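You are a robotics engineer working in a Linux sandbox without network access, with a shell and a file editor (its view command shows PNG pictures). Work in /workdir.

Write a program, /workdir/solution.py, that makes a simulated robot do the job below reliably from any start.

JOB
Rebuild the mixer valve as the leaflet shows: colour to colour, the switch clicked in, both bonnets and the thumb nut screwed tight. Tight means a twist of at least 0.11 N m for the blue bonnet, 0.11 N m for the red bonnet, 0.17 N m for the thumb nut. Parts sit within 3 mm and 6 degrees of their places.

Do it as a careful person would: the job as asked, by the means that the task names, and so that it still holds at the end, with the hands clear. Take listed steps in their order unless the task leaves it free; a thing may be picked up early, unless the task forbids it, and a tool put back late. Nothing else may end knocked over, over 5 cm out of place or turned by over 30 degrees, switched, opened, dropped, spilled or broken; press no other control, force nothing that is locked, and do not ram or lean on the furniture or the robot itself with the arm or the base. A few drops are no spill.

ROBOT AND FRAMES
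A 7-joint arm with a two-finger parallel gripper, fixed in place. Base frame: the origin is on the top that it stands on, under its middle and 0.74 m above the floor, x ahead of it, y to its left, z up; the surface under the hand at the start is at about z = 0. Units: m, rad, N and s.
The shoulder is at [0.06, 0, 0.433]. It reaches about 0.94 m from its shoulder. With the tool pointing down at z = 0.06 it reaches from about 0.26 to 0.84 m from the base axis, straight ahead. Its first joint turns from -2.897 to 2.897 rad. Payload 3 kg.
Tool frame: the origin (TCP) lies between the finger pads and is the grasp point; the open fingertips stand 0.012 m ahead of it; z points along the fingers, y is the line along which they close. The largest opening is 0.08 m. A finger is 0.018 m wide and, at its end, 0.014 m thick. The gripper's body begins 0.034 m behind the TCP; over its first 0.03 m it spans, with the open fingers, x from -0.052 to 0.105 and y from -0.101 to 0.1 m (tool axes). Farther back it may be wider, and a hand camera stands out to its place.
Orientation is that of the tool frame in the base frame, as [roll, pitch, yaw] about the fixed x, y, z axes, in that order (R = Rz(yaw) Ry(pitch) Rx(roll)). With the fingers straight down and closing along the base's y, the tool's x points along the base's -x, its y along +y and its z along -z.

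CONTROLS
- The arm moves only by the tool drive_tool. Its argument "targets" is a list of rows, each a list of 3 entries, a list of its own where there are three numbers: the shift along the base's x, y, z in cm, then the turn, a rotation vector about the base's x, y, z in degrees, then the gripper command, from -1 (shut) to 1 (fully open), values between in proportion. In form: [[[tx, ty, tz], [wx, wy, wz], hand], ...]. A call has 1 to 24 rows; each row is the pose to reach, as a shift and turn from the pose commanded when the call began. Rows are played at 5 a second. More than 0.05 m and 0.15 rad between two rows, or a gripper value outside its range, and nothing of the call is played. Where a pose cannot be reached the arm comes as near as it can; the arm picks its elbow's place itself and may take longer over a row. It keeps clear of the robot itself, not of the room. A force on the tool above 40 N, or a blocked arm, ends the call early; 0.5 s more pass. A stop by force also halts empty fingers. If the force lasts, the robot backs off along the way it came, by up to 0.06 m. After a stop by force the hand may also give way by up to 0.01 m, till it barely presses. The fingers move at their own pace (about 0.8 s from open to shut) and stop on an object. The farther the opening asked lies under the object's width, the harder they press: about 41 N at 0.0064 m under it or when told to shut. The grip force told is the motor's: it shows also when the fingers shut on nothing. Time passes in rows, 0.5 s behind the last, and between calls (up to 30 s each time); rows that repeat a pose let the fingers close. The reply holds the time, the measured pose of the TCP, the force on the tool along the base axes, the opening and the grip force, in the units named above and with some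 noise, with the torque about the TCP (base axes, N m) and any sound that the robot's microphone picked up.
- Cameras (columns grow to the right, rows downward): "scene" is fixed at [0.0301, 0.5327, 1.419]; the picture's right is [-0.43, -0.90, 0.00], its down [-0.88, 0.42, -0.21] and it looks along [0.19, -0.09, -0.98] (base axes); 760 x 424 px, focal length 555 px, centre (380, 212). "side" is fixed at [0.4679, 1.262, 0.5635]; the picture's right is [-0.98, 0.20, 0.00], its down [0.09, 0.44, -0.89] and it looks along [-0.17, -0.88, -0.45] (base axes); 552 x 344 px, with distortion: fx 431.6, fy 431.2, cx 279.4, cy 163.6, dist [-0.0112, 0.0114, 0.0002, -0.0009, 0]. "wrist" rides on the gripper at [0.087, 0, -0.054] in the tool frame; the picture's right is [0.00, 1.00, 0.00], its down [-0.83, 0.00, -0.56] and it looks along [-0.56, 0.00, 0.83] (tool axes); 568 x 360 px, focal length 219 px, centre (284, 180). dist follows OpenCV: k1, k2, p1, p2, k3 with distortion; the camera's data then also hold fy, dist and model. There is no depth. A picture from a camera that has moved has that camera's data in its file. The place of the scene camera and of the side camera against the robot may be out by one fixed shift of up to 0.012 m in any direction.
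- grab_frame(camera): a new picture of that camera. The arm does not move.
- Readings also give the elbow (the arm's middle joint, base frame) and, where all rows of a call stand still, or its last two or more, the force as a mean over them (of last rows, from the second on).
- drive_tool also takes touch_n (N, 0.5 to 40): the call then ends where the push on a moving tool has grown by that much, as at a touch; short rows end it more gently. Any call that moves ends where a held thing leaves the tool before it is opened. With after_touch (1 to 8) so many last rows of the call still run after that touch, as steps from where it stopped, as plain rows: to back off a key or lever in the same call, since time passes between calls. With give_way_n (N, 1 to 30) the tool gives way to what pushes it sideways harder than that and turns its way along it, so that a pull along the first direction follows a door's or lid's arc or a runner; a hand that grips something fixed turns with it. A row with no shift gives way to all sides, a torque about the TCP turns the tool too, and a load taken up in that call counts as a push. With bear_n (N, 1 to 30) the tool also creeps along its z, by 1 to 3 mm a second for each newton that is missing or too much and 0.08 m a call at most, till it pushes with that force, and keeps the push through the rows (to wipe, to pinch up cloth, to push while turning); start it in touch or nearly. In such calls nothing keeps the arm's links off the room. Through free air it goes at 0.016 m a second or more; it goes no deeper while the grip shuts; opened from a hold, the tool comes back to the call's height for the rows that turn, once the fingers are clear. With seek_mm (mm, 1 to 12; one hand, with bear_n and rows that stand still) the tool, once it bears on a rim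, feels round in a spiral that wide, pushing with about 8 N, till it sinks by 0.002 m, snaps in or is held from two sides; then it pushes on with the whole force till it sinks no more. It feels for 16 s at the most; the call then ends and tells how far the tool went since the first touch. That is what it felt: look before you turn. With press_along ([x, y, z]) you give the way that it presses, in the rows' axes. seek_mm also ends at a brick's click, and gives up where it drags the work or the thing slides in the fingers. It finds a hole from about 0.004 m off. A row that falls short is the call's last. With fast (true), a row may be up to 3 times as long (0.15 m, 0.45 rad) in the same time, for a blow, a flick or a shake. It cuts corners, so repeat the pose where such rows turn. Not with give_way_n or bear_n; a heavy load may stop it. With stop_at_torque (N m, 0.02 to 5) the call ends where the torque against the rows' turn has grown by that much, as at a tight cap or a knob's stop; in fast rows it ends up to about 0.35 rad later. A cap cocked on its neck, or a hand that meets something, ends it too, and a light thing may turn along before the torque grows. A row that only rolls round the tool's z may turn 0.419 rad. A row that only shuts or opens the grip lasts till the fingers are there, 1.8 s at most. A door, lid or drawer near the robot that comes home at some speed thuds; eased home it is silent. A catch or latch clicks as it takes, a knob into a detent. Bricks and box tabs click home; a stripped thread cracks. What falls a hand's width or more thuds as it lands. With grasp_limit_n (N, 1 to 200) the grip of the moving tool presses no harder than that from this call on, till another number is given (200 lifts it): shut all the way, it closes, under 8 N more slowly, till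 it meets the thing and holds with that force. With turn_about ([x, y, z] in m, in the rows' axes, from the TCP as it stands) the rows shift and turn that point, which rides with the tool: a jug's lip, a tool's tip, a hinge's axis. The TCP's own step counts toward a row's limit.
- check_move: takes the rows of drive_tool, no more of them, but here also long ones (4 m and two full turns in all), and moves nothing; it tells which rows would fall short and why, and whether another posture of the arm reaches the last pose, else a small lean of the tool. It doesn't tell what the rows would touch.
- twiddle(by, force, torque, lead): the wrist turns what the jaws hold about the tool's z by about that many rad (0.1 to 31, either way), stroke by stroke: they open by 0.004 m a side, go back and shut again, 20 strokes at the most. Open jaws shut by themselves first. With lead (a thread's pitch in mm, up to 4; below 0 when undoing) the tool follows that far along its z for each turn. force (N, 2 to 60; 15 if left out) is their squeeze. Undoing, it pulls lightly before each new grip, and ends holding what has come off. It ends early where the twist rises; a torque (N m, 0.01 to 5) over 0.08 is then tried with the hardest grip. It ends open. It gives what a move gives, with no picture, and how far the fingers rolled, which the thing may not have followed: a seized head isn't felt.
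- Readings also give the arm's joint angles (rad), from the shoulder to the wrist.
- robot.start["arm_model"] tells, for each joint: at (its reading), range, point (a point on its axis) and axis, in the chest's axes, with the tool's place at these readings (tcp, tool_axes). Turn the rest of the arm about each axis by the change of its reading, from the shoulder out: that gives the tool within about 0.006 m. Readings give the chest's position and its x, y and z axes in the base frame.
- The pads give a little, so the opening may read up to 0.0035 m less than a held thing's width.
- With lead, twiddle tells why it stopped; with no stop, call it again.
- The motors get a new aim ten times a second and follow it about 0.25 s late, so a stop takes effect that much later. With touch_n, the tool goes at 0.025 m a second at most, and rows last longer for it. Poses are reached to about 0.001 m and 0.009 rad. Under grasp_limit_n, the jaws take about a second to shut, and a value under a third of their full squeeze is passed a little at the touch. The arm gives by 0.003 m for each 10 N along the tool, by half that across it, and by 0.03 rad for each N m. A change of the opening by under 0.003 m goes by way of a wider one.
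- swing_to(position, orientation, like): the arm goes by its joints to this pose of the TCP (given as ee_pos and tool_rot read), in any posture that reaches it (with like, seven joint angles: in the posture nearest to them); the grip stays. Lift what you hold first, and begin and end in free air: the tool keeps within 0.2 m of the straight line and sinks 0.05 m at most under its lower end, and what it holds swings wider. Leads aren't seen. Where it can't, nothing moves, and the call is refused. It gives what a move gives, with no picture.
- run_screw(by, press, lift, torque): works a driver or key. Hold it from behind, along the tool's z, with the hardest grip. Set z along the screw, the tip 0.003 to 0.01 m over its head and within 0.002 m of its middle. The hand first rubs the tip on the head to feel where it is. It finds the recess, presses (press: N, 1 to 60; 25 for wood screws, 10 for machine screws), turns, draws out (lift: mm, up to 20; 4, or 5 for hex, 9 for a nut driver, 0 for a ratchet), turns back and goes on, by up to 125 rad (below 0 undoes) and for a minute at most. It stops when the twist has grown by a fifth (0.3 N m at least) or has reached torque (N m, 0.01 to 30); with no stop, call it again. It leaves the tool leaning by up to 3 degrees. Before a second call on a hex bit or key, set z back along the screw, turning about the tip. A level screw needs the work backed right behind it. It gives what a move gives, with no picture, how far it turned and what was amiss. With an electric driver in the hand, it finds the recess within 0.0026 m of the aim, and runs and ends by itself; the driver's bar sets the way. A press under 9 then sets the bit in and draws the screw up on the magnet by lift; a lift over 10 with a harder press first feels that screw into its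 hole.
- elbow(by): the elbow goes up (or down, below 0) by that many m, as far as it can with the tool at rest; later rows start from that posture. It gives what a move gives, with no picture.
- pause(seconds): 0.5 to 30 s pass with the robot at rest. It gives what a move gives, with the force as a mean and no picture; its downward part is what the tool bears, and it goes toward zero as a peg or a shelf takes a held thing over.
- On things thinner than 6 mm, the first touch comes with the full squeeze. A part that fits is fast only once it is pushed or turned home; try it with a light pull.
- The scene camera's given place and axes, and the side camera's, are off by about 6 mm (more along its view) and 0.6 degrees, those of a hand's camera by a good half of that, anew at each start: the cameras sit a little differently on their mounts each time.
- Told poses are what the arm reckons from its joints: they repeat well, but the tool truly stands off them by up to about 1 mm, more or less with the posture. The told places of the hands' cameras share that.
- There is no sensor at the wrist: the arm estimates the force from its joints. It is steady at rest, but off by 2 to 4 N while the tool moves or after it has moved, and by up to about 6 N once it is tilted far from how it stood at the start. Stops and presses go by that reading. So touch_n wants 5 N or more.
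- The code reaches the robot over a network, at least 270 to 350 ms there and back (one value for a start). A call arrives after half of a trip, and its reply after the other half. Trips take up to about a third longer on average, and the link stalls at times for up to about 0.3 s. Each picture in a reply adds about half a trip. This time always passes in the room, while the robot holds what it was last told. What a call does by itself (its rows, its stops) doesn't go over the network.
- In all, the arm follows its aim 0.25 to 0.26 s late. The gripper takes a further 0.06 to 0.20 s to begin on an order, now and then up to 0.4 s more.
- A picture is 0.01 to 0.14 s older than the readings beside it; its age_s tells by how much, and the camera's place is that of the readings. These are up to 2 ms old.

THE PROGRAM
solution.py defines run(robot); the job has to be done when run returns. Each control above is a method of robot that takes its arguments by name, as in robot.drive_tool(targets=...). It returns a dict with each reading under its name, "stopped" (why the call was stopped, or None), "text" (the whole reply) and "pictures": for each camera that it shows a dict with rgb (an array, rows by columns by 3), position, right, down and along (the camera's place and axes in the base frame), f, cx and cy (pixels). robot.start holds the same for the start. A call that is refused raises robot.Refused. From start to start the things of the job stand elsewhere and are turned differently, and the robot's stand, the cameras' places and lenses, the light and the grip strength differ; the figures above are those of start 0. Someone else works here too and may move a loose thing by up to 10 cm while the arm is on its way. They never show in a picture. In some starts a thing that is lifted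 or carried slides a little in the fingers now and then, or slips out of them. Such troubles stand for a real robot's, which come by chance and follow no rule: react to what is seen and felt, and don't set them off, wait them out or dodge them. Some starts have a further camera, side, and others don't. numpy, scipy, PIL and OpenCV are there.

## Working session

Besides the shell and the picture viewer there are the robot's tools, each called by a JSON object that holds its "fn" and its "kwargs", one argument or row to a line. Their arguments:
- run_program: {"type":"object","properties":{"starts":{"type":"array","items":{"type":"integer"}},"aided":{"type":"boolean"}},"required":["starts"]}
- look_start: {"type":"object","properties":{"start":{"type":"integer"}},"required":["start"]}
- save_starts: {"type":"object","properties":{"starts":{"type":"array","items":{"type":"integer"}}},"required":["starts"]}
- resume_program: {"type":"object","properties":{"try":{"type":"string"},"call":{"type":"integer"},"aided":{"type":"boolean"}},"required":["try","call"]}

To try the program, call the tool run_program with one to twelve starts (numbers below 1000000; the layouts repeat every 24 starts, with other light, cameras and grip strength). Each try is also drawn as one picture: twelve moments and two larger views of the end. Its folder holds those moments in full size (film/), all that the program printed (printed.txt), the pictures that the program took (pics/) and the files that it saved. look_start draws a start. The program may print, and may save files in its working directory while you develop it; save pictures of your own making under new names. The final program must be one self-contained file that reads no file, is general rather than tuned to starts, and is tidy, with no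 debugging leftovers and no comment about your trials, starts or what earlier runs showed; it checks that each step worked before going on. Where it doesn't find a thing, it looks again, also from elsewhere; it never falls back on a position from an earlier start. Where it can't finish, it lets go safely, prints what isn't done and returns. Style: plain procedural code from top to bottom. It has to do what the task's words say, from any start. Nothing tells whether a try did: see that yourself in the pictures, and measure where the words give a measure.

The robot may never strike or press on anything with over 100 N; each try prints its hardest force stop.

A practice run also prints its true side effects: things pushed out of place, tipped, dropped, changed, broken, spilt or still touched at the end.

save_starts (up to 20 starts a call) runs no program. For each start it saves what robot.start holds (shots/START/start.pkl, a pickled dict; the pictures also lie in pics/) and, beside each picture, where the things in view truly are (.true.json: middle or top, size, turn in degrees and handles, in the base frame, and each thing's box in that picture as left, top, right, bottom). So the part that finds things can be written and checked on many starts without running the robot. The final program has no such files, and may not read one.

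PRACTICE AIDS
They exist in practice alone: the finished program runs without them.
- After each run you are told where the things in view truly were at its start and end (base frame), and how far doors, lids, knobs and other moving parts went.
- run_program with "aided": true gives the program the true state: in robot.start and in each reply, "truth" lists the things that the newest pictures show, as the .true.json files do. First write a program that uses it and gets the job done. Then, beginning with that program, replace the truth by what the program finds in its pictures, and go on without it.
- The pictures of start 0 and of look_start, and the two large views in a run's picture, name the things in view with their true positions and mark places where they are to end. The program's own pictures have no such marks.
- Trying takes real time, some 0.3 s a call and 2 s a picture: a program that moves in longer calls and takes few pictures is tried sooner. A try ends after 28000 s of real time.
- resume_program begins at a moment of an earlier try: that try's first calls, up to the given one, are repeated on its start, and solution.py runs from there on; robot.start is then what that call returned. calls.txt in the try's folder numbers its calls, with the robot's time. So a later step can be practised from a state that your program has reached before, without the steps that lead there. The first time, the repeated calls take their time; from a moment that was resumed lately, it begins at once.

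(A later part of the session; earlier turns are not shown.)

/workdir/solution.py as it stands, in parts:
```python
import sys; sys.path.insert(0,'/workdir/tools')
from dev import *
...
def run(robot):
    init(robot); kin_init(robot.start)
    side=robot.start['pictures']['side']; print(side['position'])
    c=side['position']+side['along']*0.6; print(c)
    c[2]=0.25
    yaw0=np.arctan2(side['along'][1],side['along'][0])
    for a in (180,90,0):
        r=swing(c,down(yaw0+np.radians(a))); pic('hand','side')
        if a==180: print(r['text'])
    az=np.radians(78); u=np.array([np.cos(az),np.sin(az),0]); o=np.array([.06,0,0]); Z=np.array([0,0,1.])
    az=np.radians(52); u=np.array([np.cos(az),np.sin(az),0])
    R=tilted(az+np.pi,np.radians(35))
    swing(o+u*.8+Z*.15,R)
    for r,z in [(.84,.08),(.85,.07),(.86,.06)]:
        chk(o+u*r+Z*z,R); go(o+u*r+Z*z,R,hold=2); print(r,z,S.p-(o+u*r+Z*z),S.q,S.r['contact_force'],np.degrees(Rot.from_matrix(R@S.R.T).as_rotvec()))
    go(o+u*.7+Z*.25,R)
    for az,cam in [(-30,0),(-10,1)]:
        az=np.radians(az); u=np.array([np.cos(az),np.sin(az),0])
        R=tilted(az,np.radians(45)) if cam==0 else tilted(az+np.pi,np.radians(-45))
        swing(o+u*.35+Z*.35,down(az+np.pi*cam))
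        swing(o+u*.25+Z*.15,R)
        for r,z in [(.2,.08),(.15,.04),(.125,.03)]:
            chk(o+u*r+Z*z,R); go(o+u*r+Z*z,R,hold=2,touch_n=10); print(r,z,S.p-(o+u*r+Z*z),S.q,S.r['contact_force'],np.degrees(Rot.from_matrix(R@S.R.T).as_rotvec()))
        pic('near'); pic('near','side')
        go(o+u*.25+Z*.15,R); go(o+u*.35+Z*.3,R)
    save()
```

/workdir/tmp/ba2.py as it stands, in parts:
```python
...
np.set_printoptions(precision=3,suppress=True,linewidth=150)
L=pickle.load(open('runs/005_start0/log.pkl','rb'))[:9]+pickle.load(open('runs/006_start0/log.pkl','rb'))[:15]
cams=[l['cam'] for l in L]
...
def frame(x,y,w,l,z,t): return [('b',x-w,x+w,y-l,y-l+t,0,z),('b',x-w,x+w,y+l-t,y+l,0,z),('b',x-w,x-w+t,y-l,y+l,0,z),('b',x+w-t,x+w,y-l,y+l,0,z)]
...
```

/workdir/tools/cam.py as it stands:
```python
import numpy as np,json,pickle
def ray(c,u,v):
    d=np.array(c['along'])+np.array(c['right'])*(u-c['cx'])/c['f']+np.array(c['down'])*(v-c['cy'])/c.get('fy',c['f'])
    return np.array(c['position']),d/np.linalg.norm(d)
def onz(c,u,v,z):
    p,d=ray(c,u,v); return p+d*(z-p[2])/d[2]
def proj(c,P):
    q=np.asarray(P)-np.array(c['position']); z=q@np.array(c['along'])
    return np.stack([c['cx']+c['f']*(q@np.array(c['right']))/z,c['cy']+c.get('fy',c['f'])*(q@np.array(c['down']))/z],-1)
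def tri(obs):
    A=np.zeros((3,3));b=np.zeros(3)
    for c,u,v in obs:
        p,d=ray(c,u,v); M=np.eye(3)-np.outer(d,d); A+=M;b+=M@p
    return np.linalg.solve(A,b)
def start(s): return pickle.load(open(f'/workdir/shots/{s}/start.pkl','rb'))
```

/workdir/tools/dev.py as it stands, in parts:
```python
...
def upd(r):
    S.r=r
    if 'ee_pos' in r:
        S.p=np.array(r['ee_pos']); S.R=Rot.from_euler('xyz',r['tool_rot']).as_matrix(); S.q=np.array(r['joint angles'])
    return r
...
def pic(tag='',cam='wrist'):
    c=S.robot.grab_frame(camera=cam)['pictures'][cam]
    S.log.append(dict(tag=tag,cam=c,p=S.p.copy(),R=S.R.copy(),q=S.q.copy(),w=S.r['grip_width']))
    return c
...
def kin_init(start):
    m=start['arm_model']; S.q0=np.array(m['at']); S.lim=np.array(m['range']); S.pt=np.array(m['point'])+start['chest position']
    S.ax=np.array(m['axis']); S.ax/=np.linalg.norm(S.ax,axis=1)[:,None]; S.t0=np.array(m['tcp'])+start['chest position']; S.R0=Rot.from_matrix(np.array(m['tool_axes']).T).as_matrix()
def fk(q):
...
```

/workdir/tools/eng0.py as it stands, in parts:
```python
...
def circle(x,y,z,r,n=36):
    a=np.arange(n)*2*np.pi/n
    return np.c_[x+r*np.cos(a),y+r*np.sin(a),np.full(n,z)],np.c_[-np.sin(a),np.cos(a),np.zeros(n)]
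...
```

View /workdir/tmp/a.png

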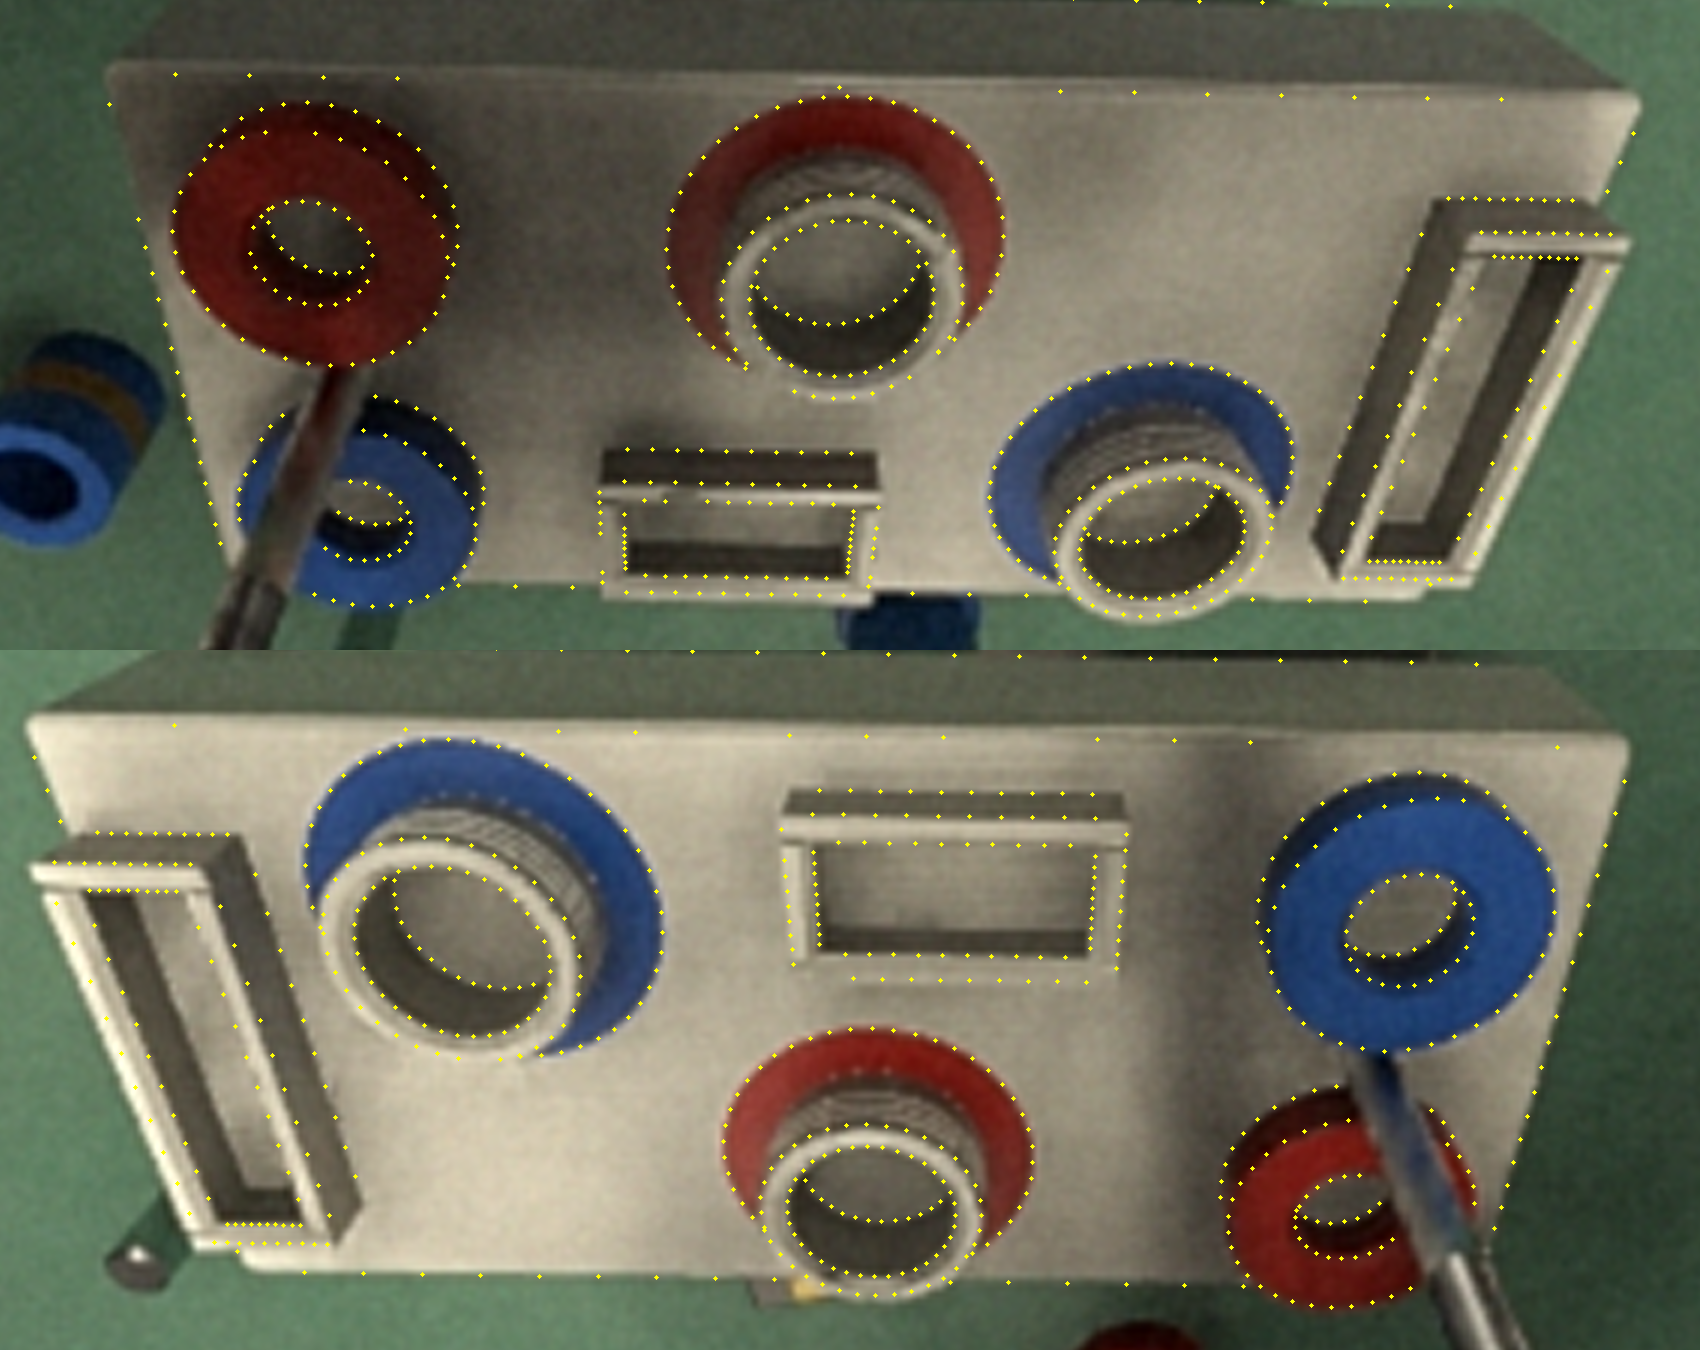

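```bash
cd /workdir
mkdir -p src; cat > src/1_head.py <<'E'
"""Rebuild the mixer valve as its leaflet shows.

The hand camera finds the valve body, the leaflet and the loose parts by fitting their
known shapes to the edges in its pictures. Each part is then fetched, measured in the
fingers, fitted by touch and looked at again. Lengths are in mm, poses are 4 x 4 matrices.
"""
import itertools
from types import SimpleNamespace

import cv2
import numpy as np
from scipy.optimize import linear_sum_assignment
from scipy.spatial.transform import Rotation

W = SimpleNamespace()  # what is known about the robot and the bench
UP = np.array([0.0, 0.0, 1.0])


class Trouble(Exception):
    """A step did not work."""


# ---------------------------------------------------------------- poses

def pose(x=0.0, y=0.0, z=0.0, yaw=0.0):
    c, s = np.cos(yaw), np.sin(yaw)
    return np.array([[c, -s, 0, x], [s, c, 0, y], [0, 0, 1, z], [0, 0, 0, 1.0]])


def motion(six):
    """The pose for a shift (first three numbers) and a rotation vector (last three)."""
    T = pose(*six[:3])
    T[:3, :3] = cv2.Rodrigues(np.array(six[3:], float))[0]
    return T


def inverse(T):
    return np.linalg.inv(T)


def carry(T, points):
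    return np.asarray(points) @ T[:3, :3].T + T[:3, 3]


def shifted(T, shift):
    return pose(*shift) @ T


def yaw_of(T):
    return np.arctan2(T[1, 0], T[0, 0])


def turn_between(A, B):
    return Rotation.from_matrix(B[:3, :3] @ A[:3, :3].T).as_rotvec()


def apart(A, B):
    return np.linalg.norm(A[:3, 3] - B[:3, 3])


def unit(v):
    return v / np.linalg.norm(v, axis=-1, keepdims=True)


def hand_pose(point, yaw, lean=0.0):
    """Fingers down, the camera toward yaw; a lean above 0 lifts the camera's side."""
    return pose(*point, yaw) @ np.diag([1.0, -1, -1, 1]) @ motion([0, 0, 0, 0, lean, 0])


# ---------------------------------------------------------------- shapes

def rod(radius, z0, z1, bore=0.0, x=0.0, y=0.0):
    return ("rod", x, y, z0, z1, radius, bore)


def box(x0, x1, y0, y1, z0, z1):
    return ("box", np.array([x0, y0, z0], float), np.array([x1, y1, z1], float))


def socket(x, y, half_x, half_y, height, wall=3.0):
    x0, x1, y0, y1 = x - half_x, x + half_x, y - half_y, y + half_y
    return [box(x0 - wall, x0, y0 - wall, y1 + wall, 0, height), box(x1, x1 + wall, y0 - wall, y1 + wall, 0, height),
            box(x0, x1, y0 - wall, y0, 0, height), box(x0, x1, y1, y1 + wall, 0, height)]


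# The valve's frame lies on its top face at the foot of the stud, x toward the red side.
DECK = 90.0
RING = {"red": (19.5, 0.0), "blue": (-19.5, 0.0)}
NECK = {"red": (17.0, -58.0), "blue": (-17.0, -100.1)}
SWITCH_SOCKET = (-22.0, -48.0)
TILE_SOCKET = (0.0, -133.1)
VALVE_MARKS = ([rod(14.9, 0, 7, 6.65, *at) for at in RING.values()]
               + [rod(13.1, 0, 10.55, 10.0, *at) for at in NECK.values()]
               + [rod(19.3, -0.1, 0.05, 0, *at) for at in NECK.values()]
               + socket(*SWITCH_SOCKET, 6.45, 14.5, 6.5) + socket(*TILE_SOCKET, 22.5, 5.5, 7.7))
VALVE = VALVE_MARKS + [box(-38, 38, -144, 22, -30, 0), rod(3.5, 0, 62), box(-25, 25, -42, 16, -DECK, -30),
                       box(-60, 60, -48, 28, -DECK, 6 - DECK), rod(16, -DECK + 25, -30, 0, 0, -115)]

# The leaflet's frame lies in the middle of its lower edge, z up the sheet, y into it.
LEAFLET_HALF, LEAFLET_HEIGHT, LEAFLET_LEAN = 215.0, 300.0, np.radians(30)
LEAFLET = [box(-LEAFLET_HALF, LEAFLET_HALF, 0, 3, 0, LEAFLET_HEIGHT)]

PLATE = [box(-187, 157, -122, 222, 68, 100), rod(135, 0, 68)]
COLUMN = [rod(78, 100, 430, 0, 60, 0), box(-95, 60, -95, 95, 100, 240), rod(35, 100, 1500, 0, -140, 172)]

SHAPES = {
    "switch": [box(-14, 14, -6, 6, 0, 22), box(-4, 4, -3, 3, 22, 23.5)],
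    "sleeve": [rod(9.5, 0, 30, 6.7)],
    "piston": [rod(6, 0, 18)],
    "spring": [rod(5.8, 0, 18, 4.2)],
    "bonnet": [rod(16.5, 0, 12), rod(13.5, 12, 40)],
    "core": [rod(6, 0, 30)],
    "tube": [rod(8.4, 0, 32), rod(4.5, 32, 38)],
    "coil": [rod(15, 0, 32, 9)],
    "yoke": [box(-39, 39, -13, 13, 12, 17), box(-39, -36, -13, 13, 0, 12), box(36, 39, -13, 13, 0, 12)],
    "nut": [rod(12.5, 0, 14, 3)],
    "tile": [box(-22, 22, -5, 5, 0, 28)],
}


def finger_shape(opening):
    g = opening / 2
    right = [(9, g, g + 14, -7, 12), (10, g + 4, g + 21, -20, -7), (11, g + 11, g + 27, -34, -20)]
    return ([box(-x, x, y0, y1, z0, z1) for x, y0, y1, z0, z1 in right]
            + [box(-x, x, -y1, -y0, z0, z1) for x, y0, y1, z0, z1 in right])


PALM = [box(-21, 21, -101, 101, -60, -34), box(-27, 27, -102, 102, -105, -60), box(-52, -27, -16, 16, -82, -44),
        box(72, 104, -15, 15, -80, -49), box(27, 72, -5, 5, -92, -68), box(-36, 36, -88, 100, -138, -105)]


def distance_to(shape, P):
    """How far the points lie outside a shape (below 0: inside); bores count as filled."""
    best = np.full(len(P), np.inf)
    for solid in shape:
        if solid[0] == "box":
            d = np.maximum(solid[1] - P, P - solid[2])
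        else:
            _, x, y, z0, z1, radius, _ = solid
            d = np.c_[np.hypot(P[:, 0] - x, P[:, 1] - y) - radius, np.maximum(z0 - P[:, 2], P[:, 2] - z1)]
        best = np.minimum(best, np.linalg.norm(np.maximum(d, 0), axis=1) + np.minimum(d.max(1), 0))
    return best


def skin(shape, step):
    """Points all over the outside of a shape."""
    points = []
    for solid in shape:
        if solid[0] == "box":
            axes = [np.linspace(a, b, int((b - a) / step) + 2) for a, b in zip(solid[1], solid[2])]
            grid = np.stack(np.meshgrid(*axes), -1).reshape(-1, 3)
            points.append(grid[((grid == solid[1]) | (grid == solid[2])).any(1)])
        else:
            _, x, y, z0, z1, radius, _ = solid
            a, z = np.meshgrid(np.linspace(0, 2 * np.pi, int(6.3 * radius / step) + 7)[1:],
                               np.linspace(z0, z1, int((z1 - z0) / step) + 2))
            points.append(np.c_[x + radius * np.cos(a.ravel()), y + radius * np.sin(a.ravel()), z.ravel()])
    return np.vstack(points)


def hidden_by(shape, P, eye, skip=0.12):
    """Which points have a solid of the shape between them and the eye."""
    D = eye - P
    D[np.abs(D) < 1e-9] = 1e-9
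    hidden = np.zeros(len(P), bool)
    for solid in shape:
        if solid[0] == "box":
            a, b = (solid[1] + skip - P) / D, (solid[2] - skip - P) / D
            hidden |= np.maximum(np.minimum(a, b).max(1), 0) < np.minimum(np.maximum(a, b).min(1), 1)
            continue
        _, x, y, z0, z1, radius, bore = solid
        if z1 - z0 < 2 * skip:
            continue
        a, b = (z0 + skip - P[:, 2]) / D[:, 2], (z1 - skip - P[:, 2]) / D[:, 2]
        px, py = P[:, 0] - x, P[:, 1] - y
        dd = D[:, 0] ** 2 + D[:, 1] ** 2
        middle = -(px * D[:, 0] + py * D[:, 1]) / dd
        miss = px ** 2 + py ** 2 - middle ** 2 * dd
        outer = np.sqrt(np.maximum((radius - skip) ** 2 - miss, 0) / dd)
        inner = np.sqrt(np.maximum((bore + skip) ** 2 * (bore > 0) - miss, 0) / dd)
        enter = np.maximum(np.maximum(np.minimum(a, b), middle - outer), 0)
        leave = np.minimum(np.minimum(np.maximum(a, b), middle + outer), 1)
        hidden |= (enter < leave) & ((enter < middle - inner) | (leave > middle + inner))
    return hidden


def edges_of(shape, eye, step):
    """Points on the rims, corners and flanks of a shape as seen from the eye, with their tangents."""
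    points, tangents, lines = [], [], []
    for solid in shape:
        if solid[0] == "box":
            corners = [np.where(k, solid[2], solid[1]) for k in itertools.product((0, 1), repeat=3)]
            lines += [(corners[i], corners[i | k]) for i in range(8) for k in (1, 2, 4) if not i & k]
            continue
        _, x, y, z0, z1, radius, bore = solid
        for r, z in itertools.product((radius, bore), (z0, z1) if z1 - z0 > 0.5 else (z1,)):
            a = np.linspace(0, 2 * np.pi, int(6.3 * r / step), endpoint=False)
            points.append(np.c_[x + r * np.cos(a), y + r * np.sin(a), z + 0 * a])
            tangents.append(np.c_[-np.sin(a), np.cos(a), 0 * a])
        reach = np.hypot(eye[0] - x, eye[1] - y)
        if reach > radius:
            for a in np.arctan2(eye[1] - y, eye[0] - x) + np.arccos(radius / reach) * np.array([-1, 1]):
                foot = np.array([x + radius * np.cos(a), y + radius * np.sin(a), z0])
                lines.append((foot, foot + UP * (z1 - z0)))
    for a, b in lines:
        count = int(np.linalg.norm(b - a) / step) - 1
        if count > 1:
            points.append(a + (b - a) * (np.arange(count)[:, None] + 1) / (count + 1))
            tangents.append(np.tile(unit(b - a), (count, 1)))
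    return np.vstack(points), np.vstack(tangents)


E
cat > src/2_arm.py <<'E'
# ---------------------------------------------------------------- the arm's model

def learn_arm(start):
    model, chest = start["arm_model"], np.array(start["chest position"])
    W.joint_zero = np.array(model["at"])
    W.joint_range = np.array(model["range"]) + [0.06, -0.06]
    W.joint_range[3, 0] = 0.52  # the elbow never straightens fully
    W.joint_points = (np.array(model["point"]) + chest) * 1000
    W.joint_axes = unit(np.array(model["axis"]))
    W.tool_zero = pose(*(np.array(model["tcp"]) + chest) * 1000)
    W.tool_zero[:3, :3] = Rotation.from_matrix(np.array(model["tool_axes"]).T).as_matrix()
    W.shoulder = W.joint_points[0]


def forward(Q):
    """Tool poses, joint places and joint axes for rows of joint angles."""
    R, t = np.tile(np.eye(3), (len(Q), 1, 1)), np.zeros((len(Q), 3))
    points, axes = [], []
    for j, (point, axis) in enumerate(zip(W.joint_points, W.joint_axes)):
        points.append(R @ point + t)
        axes.append(R @ axis)
        K, a = np.cross(np.eye(3), axis), (Q[:, j] - W.joint_zero[j])[:, None, None]
        R = R @ (np.eye(3) + np.sin(a) * K + (1 - np.cos(a)) * (K @ K))
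        t = points[-1] - R @ point
    T = np.tile(np.eye(4), (len(Q), 1, 1))
    T[:, :3, :3], T[:, :3, 3] = R, t
    return T @ W.tool_zero, np.stack(points, 1), np.stack(axes, 1)


def bearing(point):
    return np.arctan2(point[..., 1] - W.shoulder[1], point[..., 0] - W.shoulder[0])


def span(point):
    return np.hypot(point[..., 1] - W.shoulder[1], point[..., 0] - W.shoulder[0])


def postures(T, seed=None):
    """Elbow-up joint angles for tool poses, and which of the poses they reach."""
    T = np.array(T)
    if seed is None:
        Q = np.tile([0, 0.5, 0, 2.1, 0, 0.6, 0], (len(T), 1))
        Q[:, 0] = bearing(T[:, :3, 3])
        Q[:, 6] = (Q[:, 0] - np.arctan2(T[:, 0, 1], -T[:, 1, 1]) + 0.79) % (2 * np.pi) - np.pi - 0.79
        Q[:, 6] = (Q[:, 0] + np.pi - np.arctan2(T[:, 0, 1], -T[:, 1, 1]) + 3.93) % (2 * np.pi) - 3.93
    else:
        Q = np.broadcast_to(seed, (len(T), 7)).copy()
    for step in range(45 if seed is None else 20):
        now, points, axes = forward(Q)
        turn = Rotation.from_matrix(T[:, :3, :3] @ now[:, :3, :3].transpose(0, 2, 1)).as_rotvec()
        error = np.c_[(T - now)[:, :3, 3] / 200, turn]
        J = np.concatenate([np.cross(axes, now[:, None, :3, 3] - points) / 200, axes], 2)
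        back = J @ np.linalg.inv(J.transpose(0, 2, 1) @ J + 4e-4 * np.eye(6))
        ease = -Q * [0, 0, 0.5, 0, 0.05, 0, 0] * (seed is None and step < 35)
        change = ease + np.einsum("nij,nj->ni", back, error - np.einsum("nij,ni->nj", J, ease))
        change *= np.minimum(1, 0.4 / (np.abs(change).max(1, keepdims=True) + 1e-9))
        Q = np.clip(Q + change, *W.joint_range.T)
    return Q, (np.linalg.norm(error, axis=1) < 0.004) & (np.abs(Q[:, 2]) < 1.0)


def hand_points(opening):
    points = [skin(finger_shape(opening), 7), skin(PALM, 11)]
    if W.held is not None:
        points.append(carry(W.grip, skin(W.held.shape, 7)))
    return np.vstack(points)


def clearance(T, Q, points, things, enough=30.0):
    """For each pose, the least room between the hand or wrist and the bench, the stand or the things."""
    T = np.array(T)
    _, joints, axes = forward(Q)
    wrist, elbow, across = joints[:, 5], joints[:, 3], axes[:, 5]
    balls = [(T[:, :3, 3] - T[:, :3, 2] * back, 46) for back in (145, 180, 220)]
    balls += [(wrist + across * side, 56) for side in (-55, 0, 55)]
    balls += [(wrist + (elbow - wrist) * k + across * side, 52) for k in (0.2, 0.4, 0.7) for side in (-45, 45)]
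    cloud = np.concatenate([points @ T[:, :3, :3].transpose(0, 2, 1) + T[:, None, :3, 3],
                            np.stack([centre for centre, _ in balls], 1)], 1).astype(np.float32)
    radii = np.tile(np.r_[np.zeros(len(points)), [radius for _, radius in balls]], len(T))
    flat = cloud.reshape(-1, 3)
    low = flat[:, 2] - radii
    room = np.minimum(low + 2, enough)
    for thing in W.stand + things:
        lo, hi = bounds(thing)
        near = np.flatnonzero(low < hi[2] + enough)
        for k in (0, 1):
            near = near[np.abs(flat[near, k] - (lo[k] + hi[k]) / 2) - radii[near] < (hi[k] - lo[k]) / 2 + enough]
        if len(near):
            gap = distance_to(thing.shape, carry(inverse(thing.pose), flat[near])) - radii[near] - thing.berth
            room[near] = np.minimum(room[near], gap)
    return room.reshape(len(T), -1).min(1)


def bounds(thing):
    corners = carry(thing.pose, thing.hull)
    return corners.min(0), corners.max(0)


def make_thing(name, shape, T, berth=0.0, **more):
    """Something in the room; the hand gives it a further berth of so many mm."""
    return SimpleNamespace(name=name, shape=shape, pose=T, berth=berth, hull=skin(shape, 1e4 if berth else 6), **more)


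def all_things(but=None):
    return [t for t in W.fixtures + W.fitted + W.loose if t is not but and t is not W.held]


# ---------------------------------------------------------------- moving

def note(reply):
    """Take over the readings of a reply."""
    W.tool = pose(*np.array(reply["ee_pos"]) * 1000)
    W.tool[:3, :3] = Rotation.from_euler("xyz", reply["tool_rot"]).as_matrix()
    W.joints = np.array(reply["joint angles"])
    W.width = reply["grip_width"] * 1000
    W.force = np.array(reply["contact_force"])
    W.reply = reply
    return reply["stopped"]


def rows_to(goal, start=None, step=45.0):
    start = W.tool if start is None else start
    count = int(max(apart(start, goal) / step, np.linalg.norm(turn_between(start, goal)) / 0.14)) + 1
    first, last = ([(T - W.tool)[:3, 3] / 10, np.degrees(turn_between(W.tool, T))] for T in (start, goal))
    return [[list(a + (b - a) * (i + 1) / count) for a, b in zip(first, last)] + [W.opening / 40 - 1]
            for i in range(count)]


def move(goal, step=45.0, rest=0, **more):
    """Drive the tool straight to a pose; tells why it stopped short, if it did."""
    rows = rows_to(goal, step=step)
    return note(W.robot.drive_tool(targets=rows + rows[-1:] * rest, **more))


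def set_fingers(opening):
    W.opening = float(np.clip(opening, 0, 80))
    return note(W.robot.drive_tool(targets=[[[0, 0, 0], [0, 0, 0], W.opening / 40 - 1]]))


def swing_is_clear(a, b, points, things, margin):
    count = int(np.abs((b - a) * [1, 1, 0.5, 0.8, 0.4, 0.4, 0.2]).sum() * 30) + 4
    Q = a + (b - a) * np.linspace(0, 1, count)[:, None]
    T = forward(Q)[0]
    path = T[:, :3, 3]
    off_line = np.linalg.norm(path - np.linspace(path[0], path[-1], count), axis=1)
    if off_line.max() > 150 or path[:, 2].min() < min(path[0, 2], path[-1, 2]) - 35:
        return False
    room = clearance(T, Q, points, things)
    from_ends = np.abs(Q - a).max(1), np.abs(Q - b).max(1)
    needed = np.minimum(room[0] + 25 * from_ends[0], room[-1] + 25 * from_ends[1]) - 2
    return bool((room >= np.minimum(needed, margin)).all())


def plan_swings(goal):
    """Joint angles to pass on the way to a posture, with room all along."""
    points, things = hand_points(max(W.opening, W.width)), all_things()
    if swing_is_clear(W.joints, goal, points, things, 18):
        return [goal]
    seeds, raised = [], []
    for share, height in itertools.product((0, 0.25, 0.5, 0.75, 1), (150, 200, 260, 350)):
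        seeds.append(W.joints + (goal - W.joints) * share)
        T = forward(seeds[-1][None])[0][0]
        out = np.clip(span(T[:3, 3]), 150 + height * 0.5, 820 - height * 0.3)
        T[:2, 3] = W.shoulder[:2] + unit(T[:2, 3] - W.shoulder[:2]) * out
        T[2, 3] = max(T[2, 3], height)
        raised.append(T)
    Q, reached = postures(raised, np.array(seeds))
    vias = list(Q[reached & (clearance(raised, Q, points, things) > 18)])
    nodes = [W.joints] + vias + [goal]
    routes = [(0, *middle, len(nodes) - 1) for n in (1, 2) for middle in itertools.permutations(range(1, len(nodes) - 1), n)]
    routes.sort(key=lambda route: sum(1 + np.linalg.norm(nodes[i] - nodes[j]) for i, j in itertools.pairwise(route)))
    clear = {}
    for route in routes:
        for leg in sorted(itertools.pairwise(route), key=lambda leg: clear.get(leg, True)):
            if leg not in clear:
                clear[leg] = swing_is_clear(nodes[leg[0]], nodes[leg[1]], points, things, 18)
            if not clear[leg]:
                break
        else:
            return [nodes[i] for i in route[1:]]
    raise Trouble("no clear way for the arm")


def travel(goal, joints):
    """Swing the arm round everything to a pose in free air."""
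    legs = plan_swings(joints)
    for q in legs:
        T = goal if q is legs[-1] else forward(q[None])[0][0]
        try:
            stopped = note(W.robot.swing_to(position=list(T[:3, 3] / 1000), like=list(q),
                                            orientation=list(Rotation.from_matrix(T[:3, :3]).as_euler("xyz"))))
        except W.robot.Refused as refusal:
            raise Trouble(f"the arm can't swing there: {refusal}")
        if stopped:
            raise Trouble(f"the arm stopped on its way: {stopped}")


E
sed -i '/Q\[:, 6\] = (Q\[:, 0\] - np.arctan2/d' src/2_arm.py
cat > src/3_see.py <<'E'
# ---------------------------------------------------------------- pictures

MOUNT = np.array([[0, -0.8269, -0.5623, 87], [1, 0, 0, 0], [0, -0.5623, 0.8269, -54], [0, 0, 0, 1]])
LEVER = 100.0  # turns enter the fits in hundredths of a radian, which moves things about as much as 1 mm


def make_view(picture, on_hand=True):
    told = pose(*np.array(picture["position"]) * 1000)
    told[:3, :3] = Rotation.from_matrix(np.c_[picture["right"], picture["down"], picture["along"]]).as_matrix()
    rgb = cv2.GaussianBlur(np.asarray(picture["rgb"], np.float32), (0, 0), 0.5)
    grain = np.median(np.linalg.norm(rgb[:, 2:] - rgb[:, :-2], axis=2)) / 2
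    return SimpleNamespace(rgb=rgb, told=told, grain=grain, f=picture["f"], on_hand=on_hand, width=W.width,
                           centre=np.array([picture["cx"], picture["cy"]]) - 0.5, tool=told @ inverse(MOUNT))


def look():
    view = make_view(W.robot.grab_frame(camera="wrist")["pictures"]["wrist"])
    W.tool = view.tool
    return view


def camera_of(view):
    return view.told @ W.mount_error if view.on_hand else view.told


def project(view, points, frame=np.eye(4)):
    """Pixels of points that are given in some frame."""
    q = carry(inverse(camera_of(view)) @ frame, points)
    return q[..., :2] / np.maximum(q[..., 2:], 1.0) * view.f + view.centre


def on_level(view, pixels, z):
    camera = camera_of(view)
    pixels = np.atleast_2d(pixels)
    rays = np.c_[(pixels - view.centre) / view.f, np.ones(len(pixels))] @ camera[:3, :3].T
    return camera[:3, 3] + rays * (z - camera[2, 3]) / np.minimum(rays[:, 2:], -1e-3)


def in_picture(view, pixels, border=3):
    height, width = view.rgb.shape[:2]
    return (pixels >= border).all(-1) & (pixels < np.array([width, height]) - border - 1).all(-1)


def sample(image, pixels, how=cv2.INTER_LINEAR):
    """Image values at a two-dimensional array of pixels; 0 outside."""
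    return cv2.remap(image, np.ascontiguousarray(pixels, np.float32), None, how)


def out_of_sight(view, points, things):
    """Which points of the room are behind the fingers or behind one of the things."""
    eye = camera_of(view)[:3, 3]
    hidden = ~in_picture(view, project(view, points))
    screens = [(thing.shape, thing.pose, 0.12) for thing in things if overlaps(thing, points, eye)]
    for shape, T, skip in screens + [(finger_shape(view.width), view.tool, -0.5)] * view.on_hand:
        back = inverse(T)
        hidden |= hidden_by(shape, carry(back, points), carry(back, eye), skip)
    return hidden


def overlaps(thing, points, eye):
    """Whether a thing may stand between the eye and the points."""
    lo, hi = bounds(thing)
    share = np.clip((hi[2] - points[:, 2]) / (eye[2] - points[:, 2]), 0, 1)[:, None]
    swept = np.vstack([points, points + (eye - points) * share])
    return bool((swept.max(0) > lo).all() and (swept.min(0) < hi).all())


def colours(view):
    """Maps from 0 to 1 of how red, blue, pale and bench-green each pixel is."""
    r, g, b = (view.rgb[..., k] for k in range(3))
    top = view.rgb.max(2) + 12
    pale = np.clip((view.rgb.min(2) / top - 0.5) * 6, 0, 1) * np.clip((r / (g + 1) - 0.85) * 10, 0, 1)
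    return SimpleNamespace(red=np.clip((r - g) / top * 5 - 1.2, 0, 1), blue=np.clip(((b - r) * 0.5 + (b - g)) / top * 4 - 0.8, 0, 1),
                           pale=pale * np.clip(top / np.percentile(top, 98) * 4 - 1.2, 0, 1),
                           green=np.clip((g - r) / top * 8, 0, 1) * (g > b * 0.9))


# ---------------------------------------------------------------- fitting shapes to edges

def seen_edges(view, shape, T, things, step, screens=()):
    """The edge points of a shape at a pose that a view shows, and the directions across them in the picture."""
    eye = carry(inverse(T), camera_of(view)[:3, 3])
    points, tangents = edges_of(shape, eye, step)
    keep = ~hidden_by(list(shape) + list(screens), points, eye)
    keep[keep] = ~out_of_sight(view, carry(T, points[keep]), things)
    points, tangents = points[keep], tangents[keep]
    along = unit(project(view, points + tangents * 0.1, T) - project(view, points, T) + 1e-9)
    return points, along[:, ::-1] * [-1, 1]


def contrast_across(view, pixels, normals, reach):
    """Offsets across the edges, and the change of colour at each offset."""
    offsets = np.arange(-reach - 1, reach + 1.01, 0.25)
    line = pixels[:, None] + normals[:, None] * offsets[:, None]
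    aside = (normals[:, ::-1] * [-0.8, 0.8])[:, None]
    profile = sum(sample(view.rgb, line + k * aside, cv2.INTER_CUBIC) for k in (-1, 0, 1)) / 3
    return offsets[2:-2], np.linalg.norm(profile[:, 4:] - profile[:, :-4], axis=2)


def find_edges(view, pixels, normals, reach):
    """The nearest clear edge across each pixel, and how sure it is (0 to 1)."""
    offsets, change = contrast_across(view, pixels, normals, reach)
    peaks = change[:, 1:-1] * ((change[:, 1:-1] >= change[:, 2:]) & (change[:, 1:-1] > change[:, :-2]))
    sure = peaks ** 2 / (peaks ** 2 + (4 * view.grain) ** 2)
    best = (sure * peaks ** 0.3 * np.exp(-0.5 * (offsets[1:-1] / reach) ** 2)).argmax(1)
    rows = np.arange(len(pixels))
    a, b, c = (change[rows, best + k] for k in range(3))
    found = offsets[best + 1] + 0.125 * np.clip((a - c) / np.minimum(a - 2 * b + c, -1e-6), -1, 1)
    return pixels + normals * found[:, None], sure[rows, best]


def fit(views, shape, place, spread, things, reaches=(3, 2, 1.3, 1), step=1.5, screens=(), first=None):
    """Adjust numbers, each about 0 within its spread, till place(numbers, view) lays the shape on the edges.

    Returns the numbers and the share of the shape's outline that the pictures bear out.
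    """
    x = np.zeros(len(spread)) if first is None else np.array(first, float)
    prior, match = np.diag(0.6 / np.square(spread)), 0.0
    for reach in reaches:
        found = []
        for view in views:
            points, normals = seen_edges(view, shape, place(x, view), things, step, screens)
            if len(points) > 5:
                found.append((view, points, normals, *find_edges(view, project(view, points, place(x, view)), normals, reach)))
        if not found:
            return x, 0.0

        def misfit(y):
            return np.concatenate([((project(v, p, place(y, v)) - e) * n).sum(1) for v, p, n, e, _ in found])

        sure = np.concatenate([f[4] for f in found])
        error = misfit(x)
        J = np.stack([(misfit(x + 0.01 * e) - error) / 0.01 for e in np.eye(len(x))], 1)
        for _ in range(3):
            weight = sure / (1 + (error / (0.35 * reach)) ** 2)
            change = -np.linalg.solve(J.T @ (J * weight[:, None]) + prior, J.T @ (weight * error) + prior @ x)
            x, error = x + change, error + J @ change
        match = float(np.mean(sure * np.exp(-0.5 * (error / 0.6) ** 2)))
    return x, match


def nudge(x, which):
    """The small motion whose numbers (0 to 2 shifts, 3 to 5 turns) are those named in which."""
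    six = np.zeros(6)
    six[list(which)] = x
    return motion(six / [1, 1, 1, LEVER, LEVER, LEVER])


E
cat > src/4_room.py <<'E'
# ---------------------------------------------------------------- finding the valve and the leaflet

def spot_valve(view, around, half):
    """The best place for the body's four coloured rings in a picture, and a score from 0 to 1."""
    cell = 2.0
    ticks = np.arange(-half, half, cell)
    grid = np.stack(np.meshgrid(ticks + around[0], ticks + around[1], [DECK + 3]), -1)[:, :, 0]
    pixels, tint = project(view, grid), colours(view)
    r = np.hypot(*np.mgrid[-11:12, -11:12]) * cell
    maps = {}
    for colour, (part, inner, outer) in itertools.product(("red", "blue"), (("ring", 8, 14), ("neck", 14, 19))):
        band, core = (r >= inner) & (r <= outer), r < inner - 3
        maps[colour, part] = cv2.filter2D(sample(getattr(tint, colour), pixels), -1, band / band.sum() - 0.3 * core / core.sum())
    pale = cv2.blur(sample(tint.pale, pixels), (5, 5))
    ring = maps["red", "ring"]
    rows, columns = np.nonzero((ring > 0.15) & (ring > cv2.dilate(ring, np.ones((7, 7))) - 0.15))
    if not len(rows):
        return np.eye(4), 0.0
    yaws = np.radians(np.arange(0, 360, 1.5))
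    c, s = np.cos(yaws), np.sin(yaws)

    def at(image, x, y):
        dx, dy = (x - RING["red"][0]) / cell, y / cell
        return np.maximum(sample(image, np.stack([columns[:, None] + c * dx - s * dy, rows[:, None] + s * dx + c * dy], -1)), 0)

    score = np.mean([at(pale, x, y) for x, y in ((20, -100), (20, -115), (0, -27), (25, -27), (-22, -73))], 0) + 0.05
    for colour in RING:
        score = score * at(maps[colour, "ring"], *RING[colour]) * at(maps[colour, "neck"], *NECK[colour])
    i, k = np.unravel_index(score.argmax(), score.shape)
    return pose(*grid[rows[i], columns[i], :2], DECK, yaws[k]) @ pose(-RING["red"][0]), float(score.max() ** 0.2)


def leaflet_pose(x, y, yaw):
    return pose(x, y, 0, yaw) @ motion([0, 0, 0, -LEAFLET_LEAN, 0, 0])


def spot_leaflet(views):
    """The place at which the leaflet's rim is palest against what lies round it."""
    across, up = np.linspace(-1, 1, 9) * (LEAFLET_HALF - 20), np.linspace(20, LEAFLET_HEIGHT - 20, 6)
    rim = np.array([(x, 0, z) for x in across for z in (0, LEAFLET_HEIGHT)] + [(k * LEAFLET_HALF, 0, z) for k in (-1, 1) for z in up])
    outward = np.array([(0, 0, k) for _ in across for k in (-1, 1)] + [(k, 0, 0) for k in (-1, 1) for _ in up])
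    pales = [cv2.blur(colours(view).pale, (3, 3)) for view in views]
    best, score = np.r_[W.valve.pose[:2, 3], yaw_of(W.valve.pose)], 0.0
    for half, cell, half_turn, turn in ((420, 24, 1.0, 0.1), (36, 8, 0.15, 0.03), (10, 2.5, 0.04, 0.01)):
        ticks = np.arange(-half, half + 1, cell)
        shifts = np.stack(np.meshgrid(ticks + best[0], ticks + best[1], [0]), -1).reshape(-1, 1, 3)
        found = []
        for yaw in best[2] + np.arange(-half_turn, half_turn + 1e-6, turn):
            inside, outside = (carry(leaflet_pose(0, 0, yaw), rim + k * outward * cell * 1.2) + shifts for k in (-1, 1))
            total = 0
            for view, pale in zip(views, pales):
                a, b = project(view, inside), project(view, outside)
                total = total + ((sample(pale, a) - sample(pale, b)) * in_picture(view, a) * in_picture(view, b)).mean(1)
            found.append((total.max() / len(views), *shifts[total.argmax(), 0, :2], yaw))
        score, *best = max(found)
    return leaflet_pose(*best), score


E
cat > tools/build.sh <<'E'
#!/bin/bash
# build.sh [extra dev file]: join the pieces into solution.py
cd /workdir; cat src/[0-9]*.py "$@" > solution.py; python3 -m py_compile solution.py
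E
chmod +x tools/build.sh; tools/build.sh; cat > tmp/t1.py <<'E'
import sys,time,pickle; sys.path[:0]=['/workdir','/workdir/tools']
from solution import *
from cam import start
np.set_printoptions(precision=2,suppress=True,linewidth=150)
W.mount_error=np.eye(4); out=[]
for s in range(24):
    d=start(s); learn_arm(d); note(d); t=time.time(); res=[]; V=[]
    for k,p in d['pictures'].items():
        v=make_view(p,k=='wrist'); V.append(v); T,sc=spot_valve(v,(400,0),750); res.append((sc,k,T))
    sc,k,T=max(res,key=lambda r:r[0]); W.valve=make_thing('valve',VALVE,T); t1=time.time()-t
    Lf,ls=spot_leaflet(V[:2])
    rel=inverse(T)@Lf
    print(s,' '.join('%s %.2f %s %.0f'%(k,sc,T[:2,3].round(),np.degrees(yaw_of(T))) for sc,k,T in res),'| r %.0f'%span(T[:3,3]),'leaf %.2f'%ls,rel[:2,3].round(),np.degrees(yaw_of(rel)).round(),'%.1f %.1f'%(t1,time.time()-t-t1),'%.1f'%V[1].grain)
    v=V[0]; im=v.rgb[...,::-1].astype(np.uint8).copy()
    for u in np.vstack([project(v,skin(LEAFLET,1e4),Lf),project(v,skin(VALVE[-5:-4],1e4),T)]): cv2.circle(im,tuple(int(a) for a in u),4,(255,0,255),-1)
    out.append(cv2.resize(im,(456,254),interpolation=cv2.INTER_AREA))
cv2.imwrite('tmp/a.png',np.vstack([np.hstack(out[i*4:i*4+4]) for i in range(6)]))
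L=pickle.load(open('runs/006_start0/log.pkl','rb')); learn_arm(start(0))
print(np.array([forward(l['q'][None])[0][0][:3,3]-l['p']*1000 for l in L]).std(0))
E
python3 tmp/t1.py
```

```text
0 scene 0.49 [420. 299.] -136 wrist 0.44 [414. 298.] -135 side 0.42 [408. 319.] -136 | r 468 leaf 0.36 [-97. 161.] -1.0 0.5 0.3 2.0
1 scene 0.59 [ 440. -338.] 135 wrist 0.63 [ 442. -325.] 136 side 0.59 [ 439. -328.] 134 | r 502 leaf 0.27 [-67. 190.] -1.0 0.5 0.3 1.0
2 scene 0.37 [510. 112.] 180 wrist 0.74 [501. 129.] -179 side 0.48 [513. 127.] -177 | r 460 leaf 0.20 [-59. 108.] 3.0 0.5 0.3 1.9
3 scene 0.73 [508.  26.] 180 wrist 0.59 [502.  22.] 180 side 0.43 [503.  23.] 177 | r 448 leaf 0.36 [ 50. 170.] 5.0 0.5 0.3 1.2
4 scene 0.60 [400. 122.] 180 wrist 0.73 [402. 120.] 180 side 0.56 [399. 131.] 177 | r 362 leaf 0.29 [-64. 138.] 2.0 0.5 0.3 1.4
5 scene 0.71 [ 320. -372.] 135 wrist 0.71 [ 334. -375.] 136 side 0.54 [ 339. -366.] 134 | r 465 leaf 0.25 [-41.  75.] 5.0 0.5 0.3 1.1
6 scene 0.45 [490. -14.] 180 wrist 0.69 [502. -30.] 180 side 0.38 [511. -19.] 178 | r 443 leaf 0.17 [-104.  106.] -10.0 0.5 0.3 2.4
7 scene 0.73 [546.  72.] 180 wrist 0.57 [557.  77.] -177 side 0.52 [541.  77.] -179 | r 491 leaf 0.27 [77. 88.] -3.0 0.5 0.3 1.0
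8 scene 0.31 [514. -22.] 180 wrist 0.75 [501. -27.] -179 side 0.33 [541.  13.] 177 | r 442 leaf 0.22 [21. 77.] -7.0 0.5 0.3 1.0
9 scene 0.68 [502.   8.] 180 wrist 0.64 [510.  22.] 180 side 0.49 [487.  25.] -179 | r 441 leaf 0.17 [ 75. 120.] -4.0 0.5 0.3 1.2
10 scene 0.79 [496. -20.] 180 wrist 0.69 [500. -24.] 180 side 0.57 [497. -13.] -179 | r 436 leaf 0.35 [-94.  80.] -1.0 0.5 0.3 2.1
11 scene 0.57 [ 360. -205.] 136 wrist 0.73 [ 370. -195.] 136 side 0.58 [ 391. -194.] 132 | r 367 leaf 0.13 [-91.  76.] -2.0 0.5 0.3 1.4
12 scene 0.40 [504. -28.] 180 wrist 0.79 [500. -30.] 180 side 0.61 [505. -21.] 178 | r 441 leaf 0.28 [-51. 109.] 8.0 0.4 0.3 1.0
13 scene 0.69 [502. -18.] 180 wrist 0.63 [497. -25.] -179 side 0.00 [497. -14.] 174 | r 442 leaf 0.28 [-90. 120.] -18.0 0.5 0.3 1.6
14 scene 0.67 [552. -16.] 180 wrist 0.61 [548. -32.] 180 side 0.58 [567. -11.] 177 | r 492 leaf 0.26 [102.  72.] -5.0 0.5 0.3 1.1
15 scene 0.62 [550. -78.] 0 wrist 0.67 [551. -77.] -2 side 0.52 [553. -79.] -2 | r 496 leaf 0.29 [96. 85.] 3.0 0.5 0.3 2.2
16 scene 0.73 [512. 110.] 180 wrist 0.76 [500. 126.] 180 side 0.52 [505. 117.] -177 | r 457 leaf 0.23 [-142.   66.] -5.0 0.5 0.3 1.5
17 scene 0.57 [496. -26.] 180 wrist 0.70 [507. -27.] -179 side 0.58 [507. -29.] 177 | r 448 leaf 0.22 [ 92. 137.] -5.0 0.5 0.3 1.4
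18 scene 0.65 [478. 297.] -136 wrist 0.66 [476. 289.] -136 side 0.42 [476. 321.] -138 | r 507 leaf 0.35 [-127.  149.] 2.0 0.5 0.3 1.4
19 scene 0.69 [ 342. -382.] 135 wrist 0.70 [ 332. -371.] 136 side 0.53 [ 336. -366.] 135 | r 460 leaf 0.32 [-156.  117.] -21.0 0.5 0.3 1.3
20 scene 0.66 [492. 184.] 0 wrist 0.71 [504. 172.] 0 side 0.49 [513. 163.] 3 | r 477 leaf 0.26 [-48. 136.] 1.0 0.5 0.3 1.6
21 scene 0.22 [ 116. -400.] 90 wrist 0.00 [ 203. -398.] 142 side 0.51 [ 136. -384.] 90 | r 391 leaf 0.25 [-102.  136.] -13.0 0.5 0.3 1.6
22 scene 0.71 [494. -28.] 180 wrist 0.67 [504. -32.] 180 side 0.32 [513. -21.] -179 | r 434 leaf 0.33 [-64. 152.] -6.0 0.5 0.3 1.0
23 scene 0.30 [382. 337.] -136 wrist 0.50 [367. 336.] -134 side 0.48 [376. 353.] -138 | r 456 leaf 0.26 [-166.  114.] -13.0 0.5 0.3 1.0
[0.4  0.39 0.38]
```

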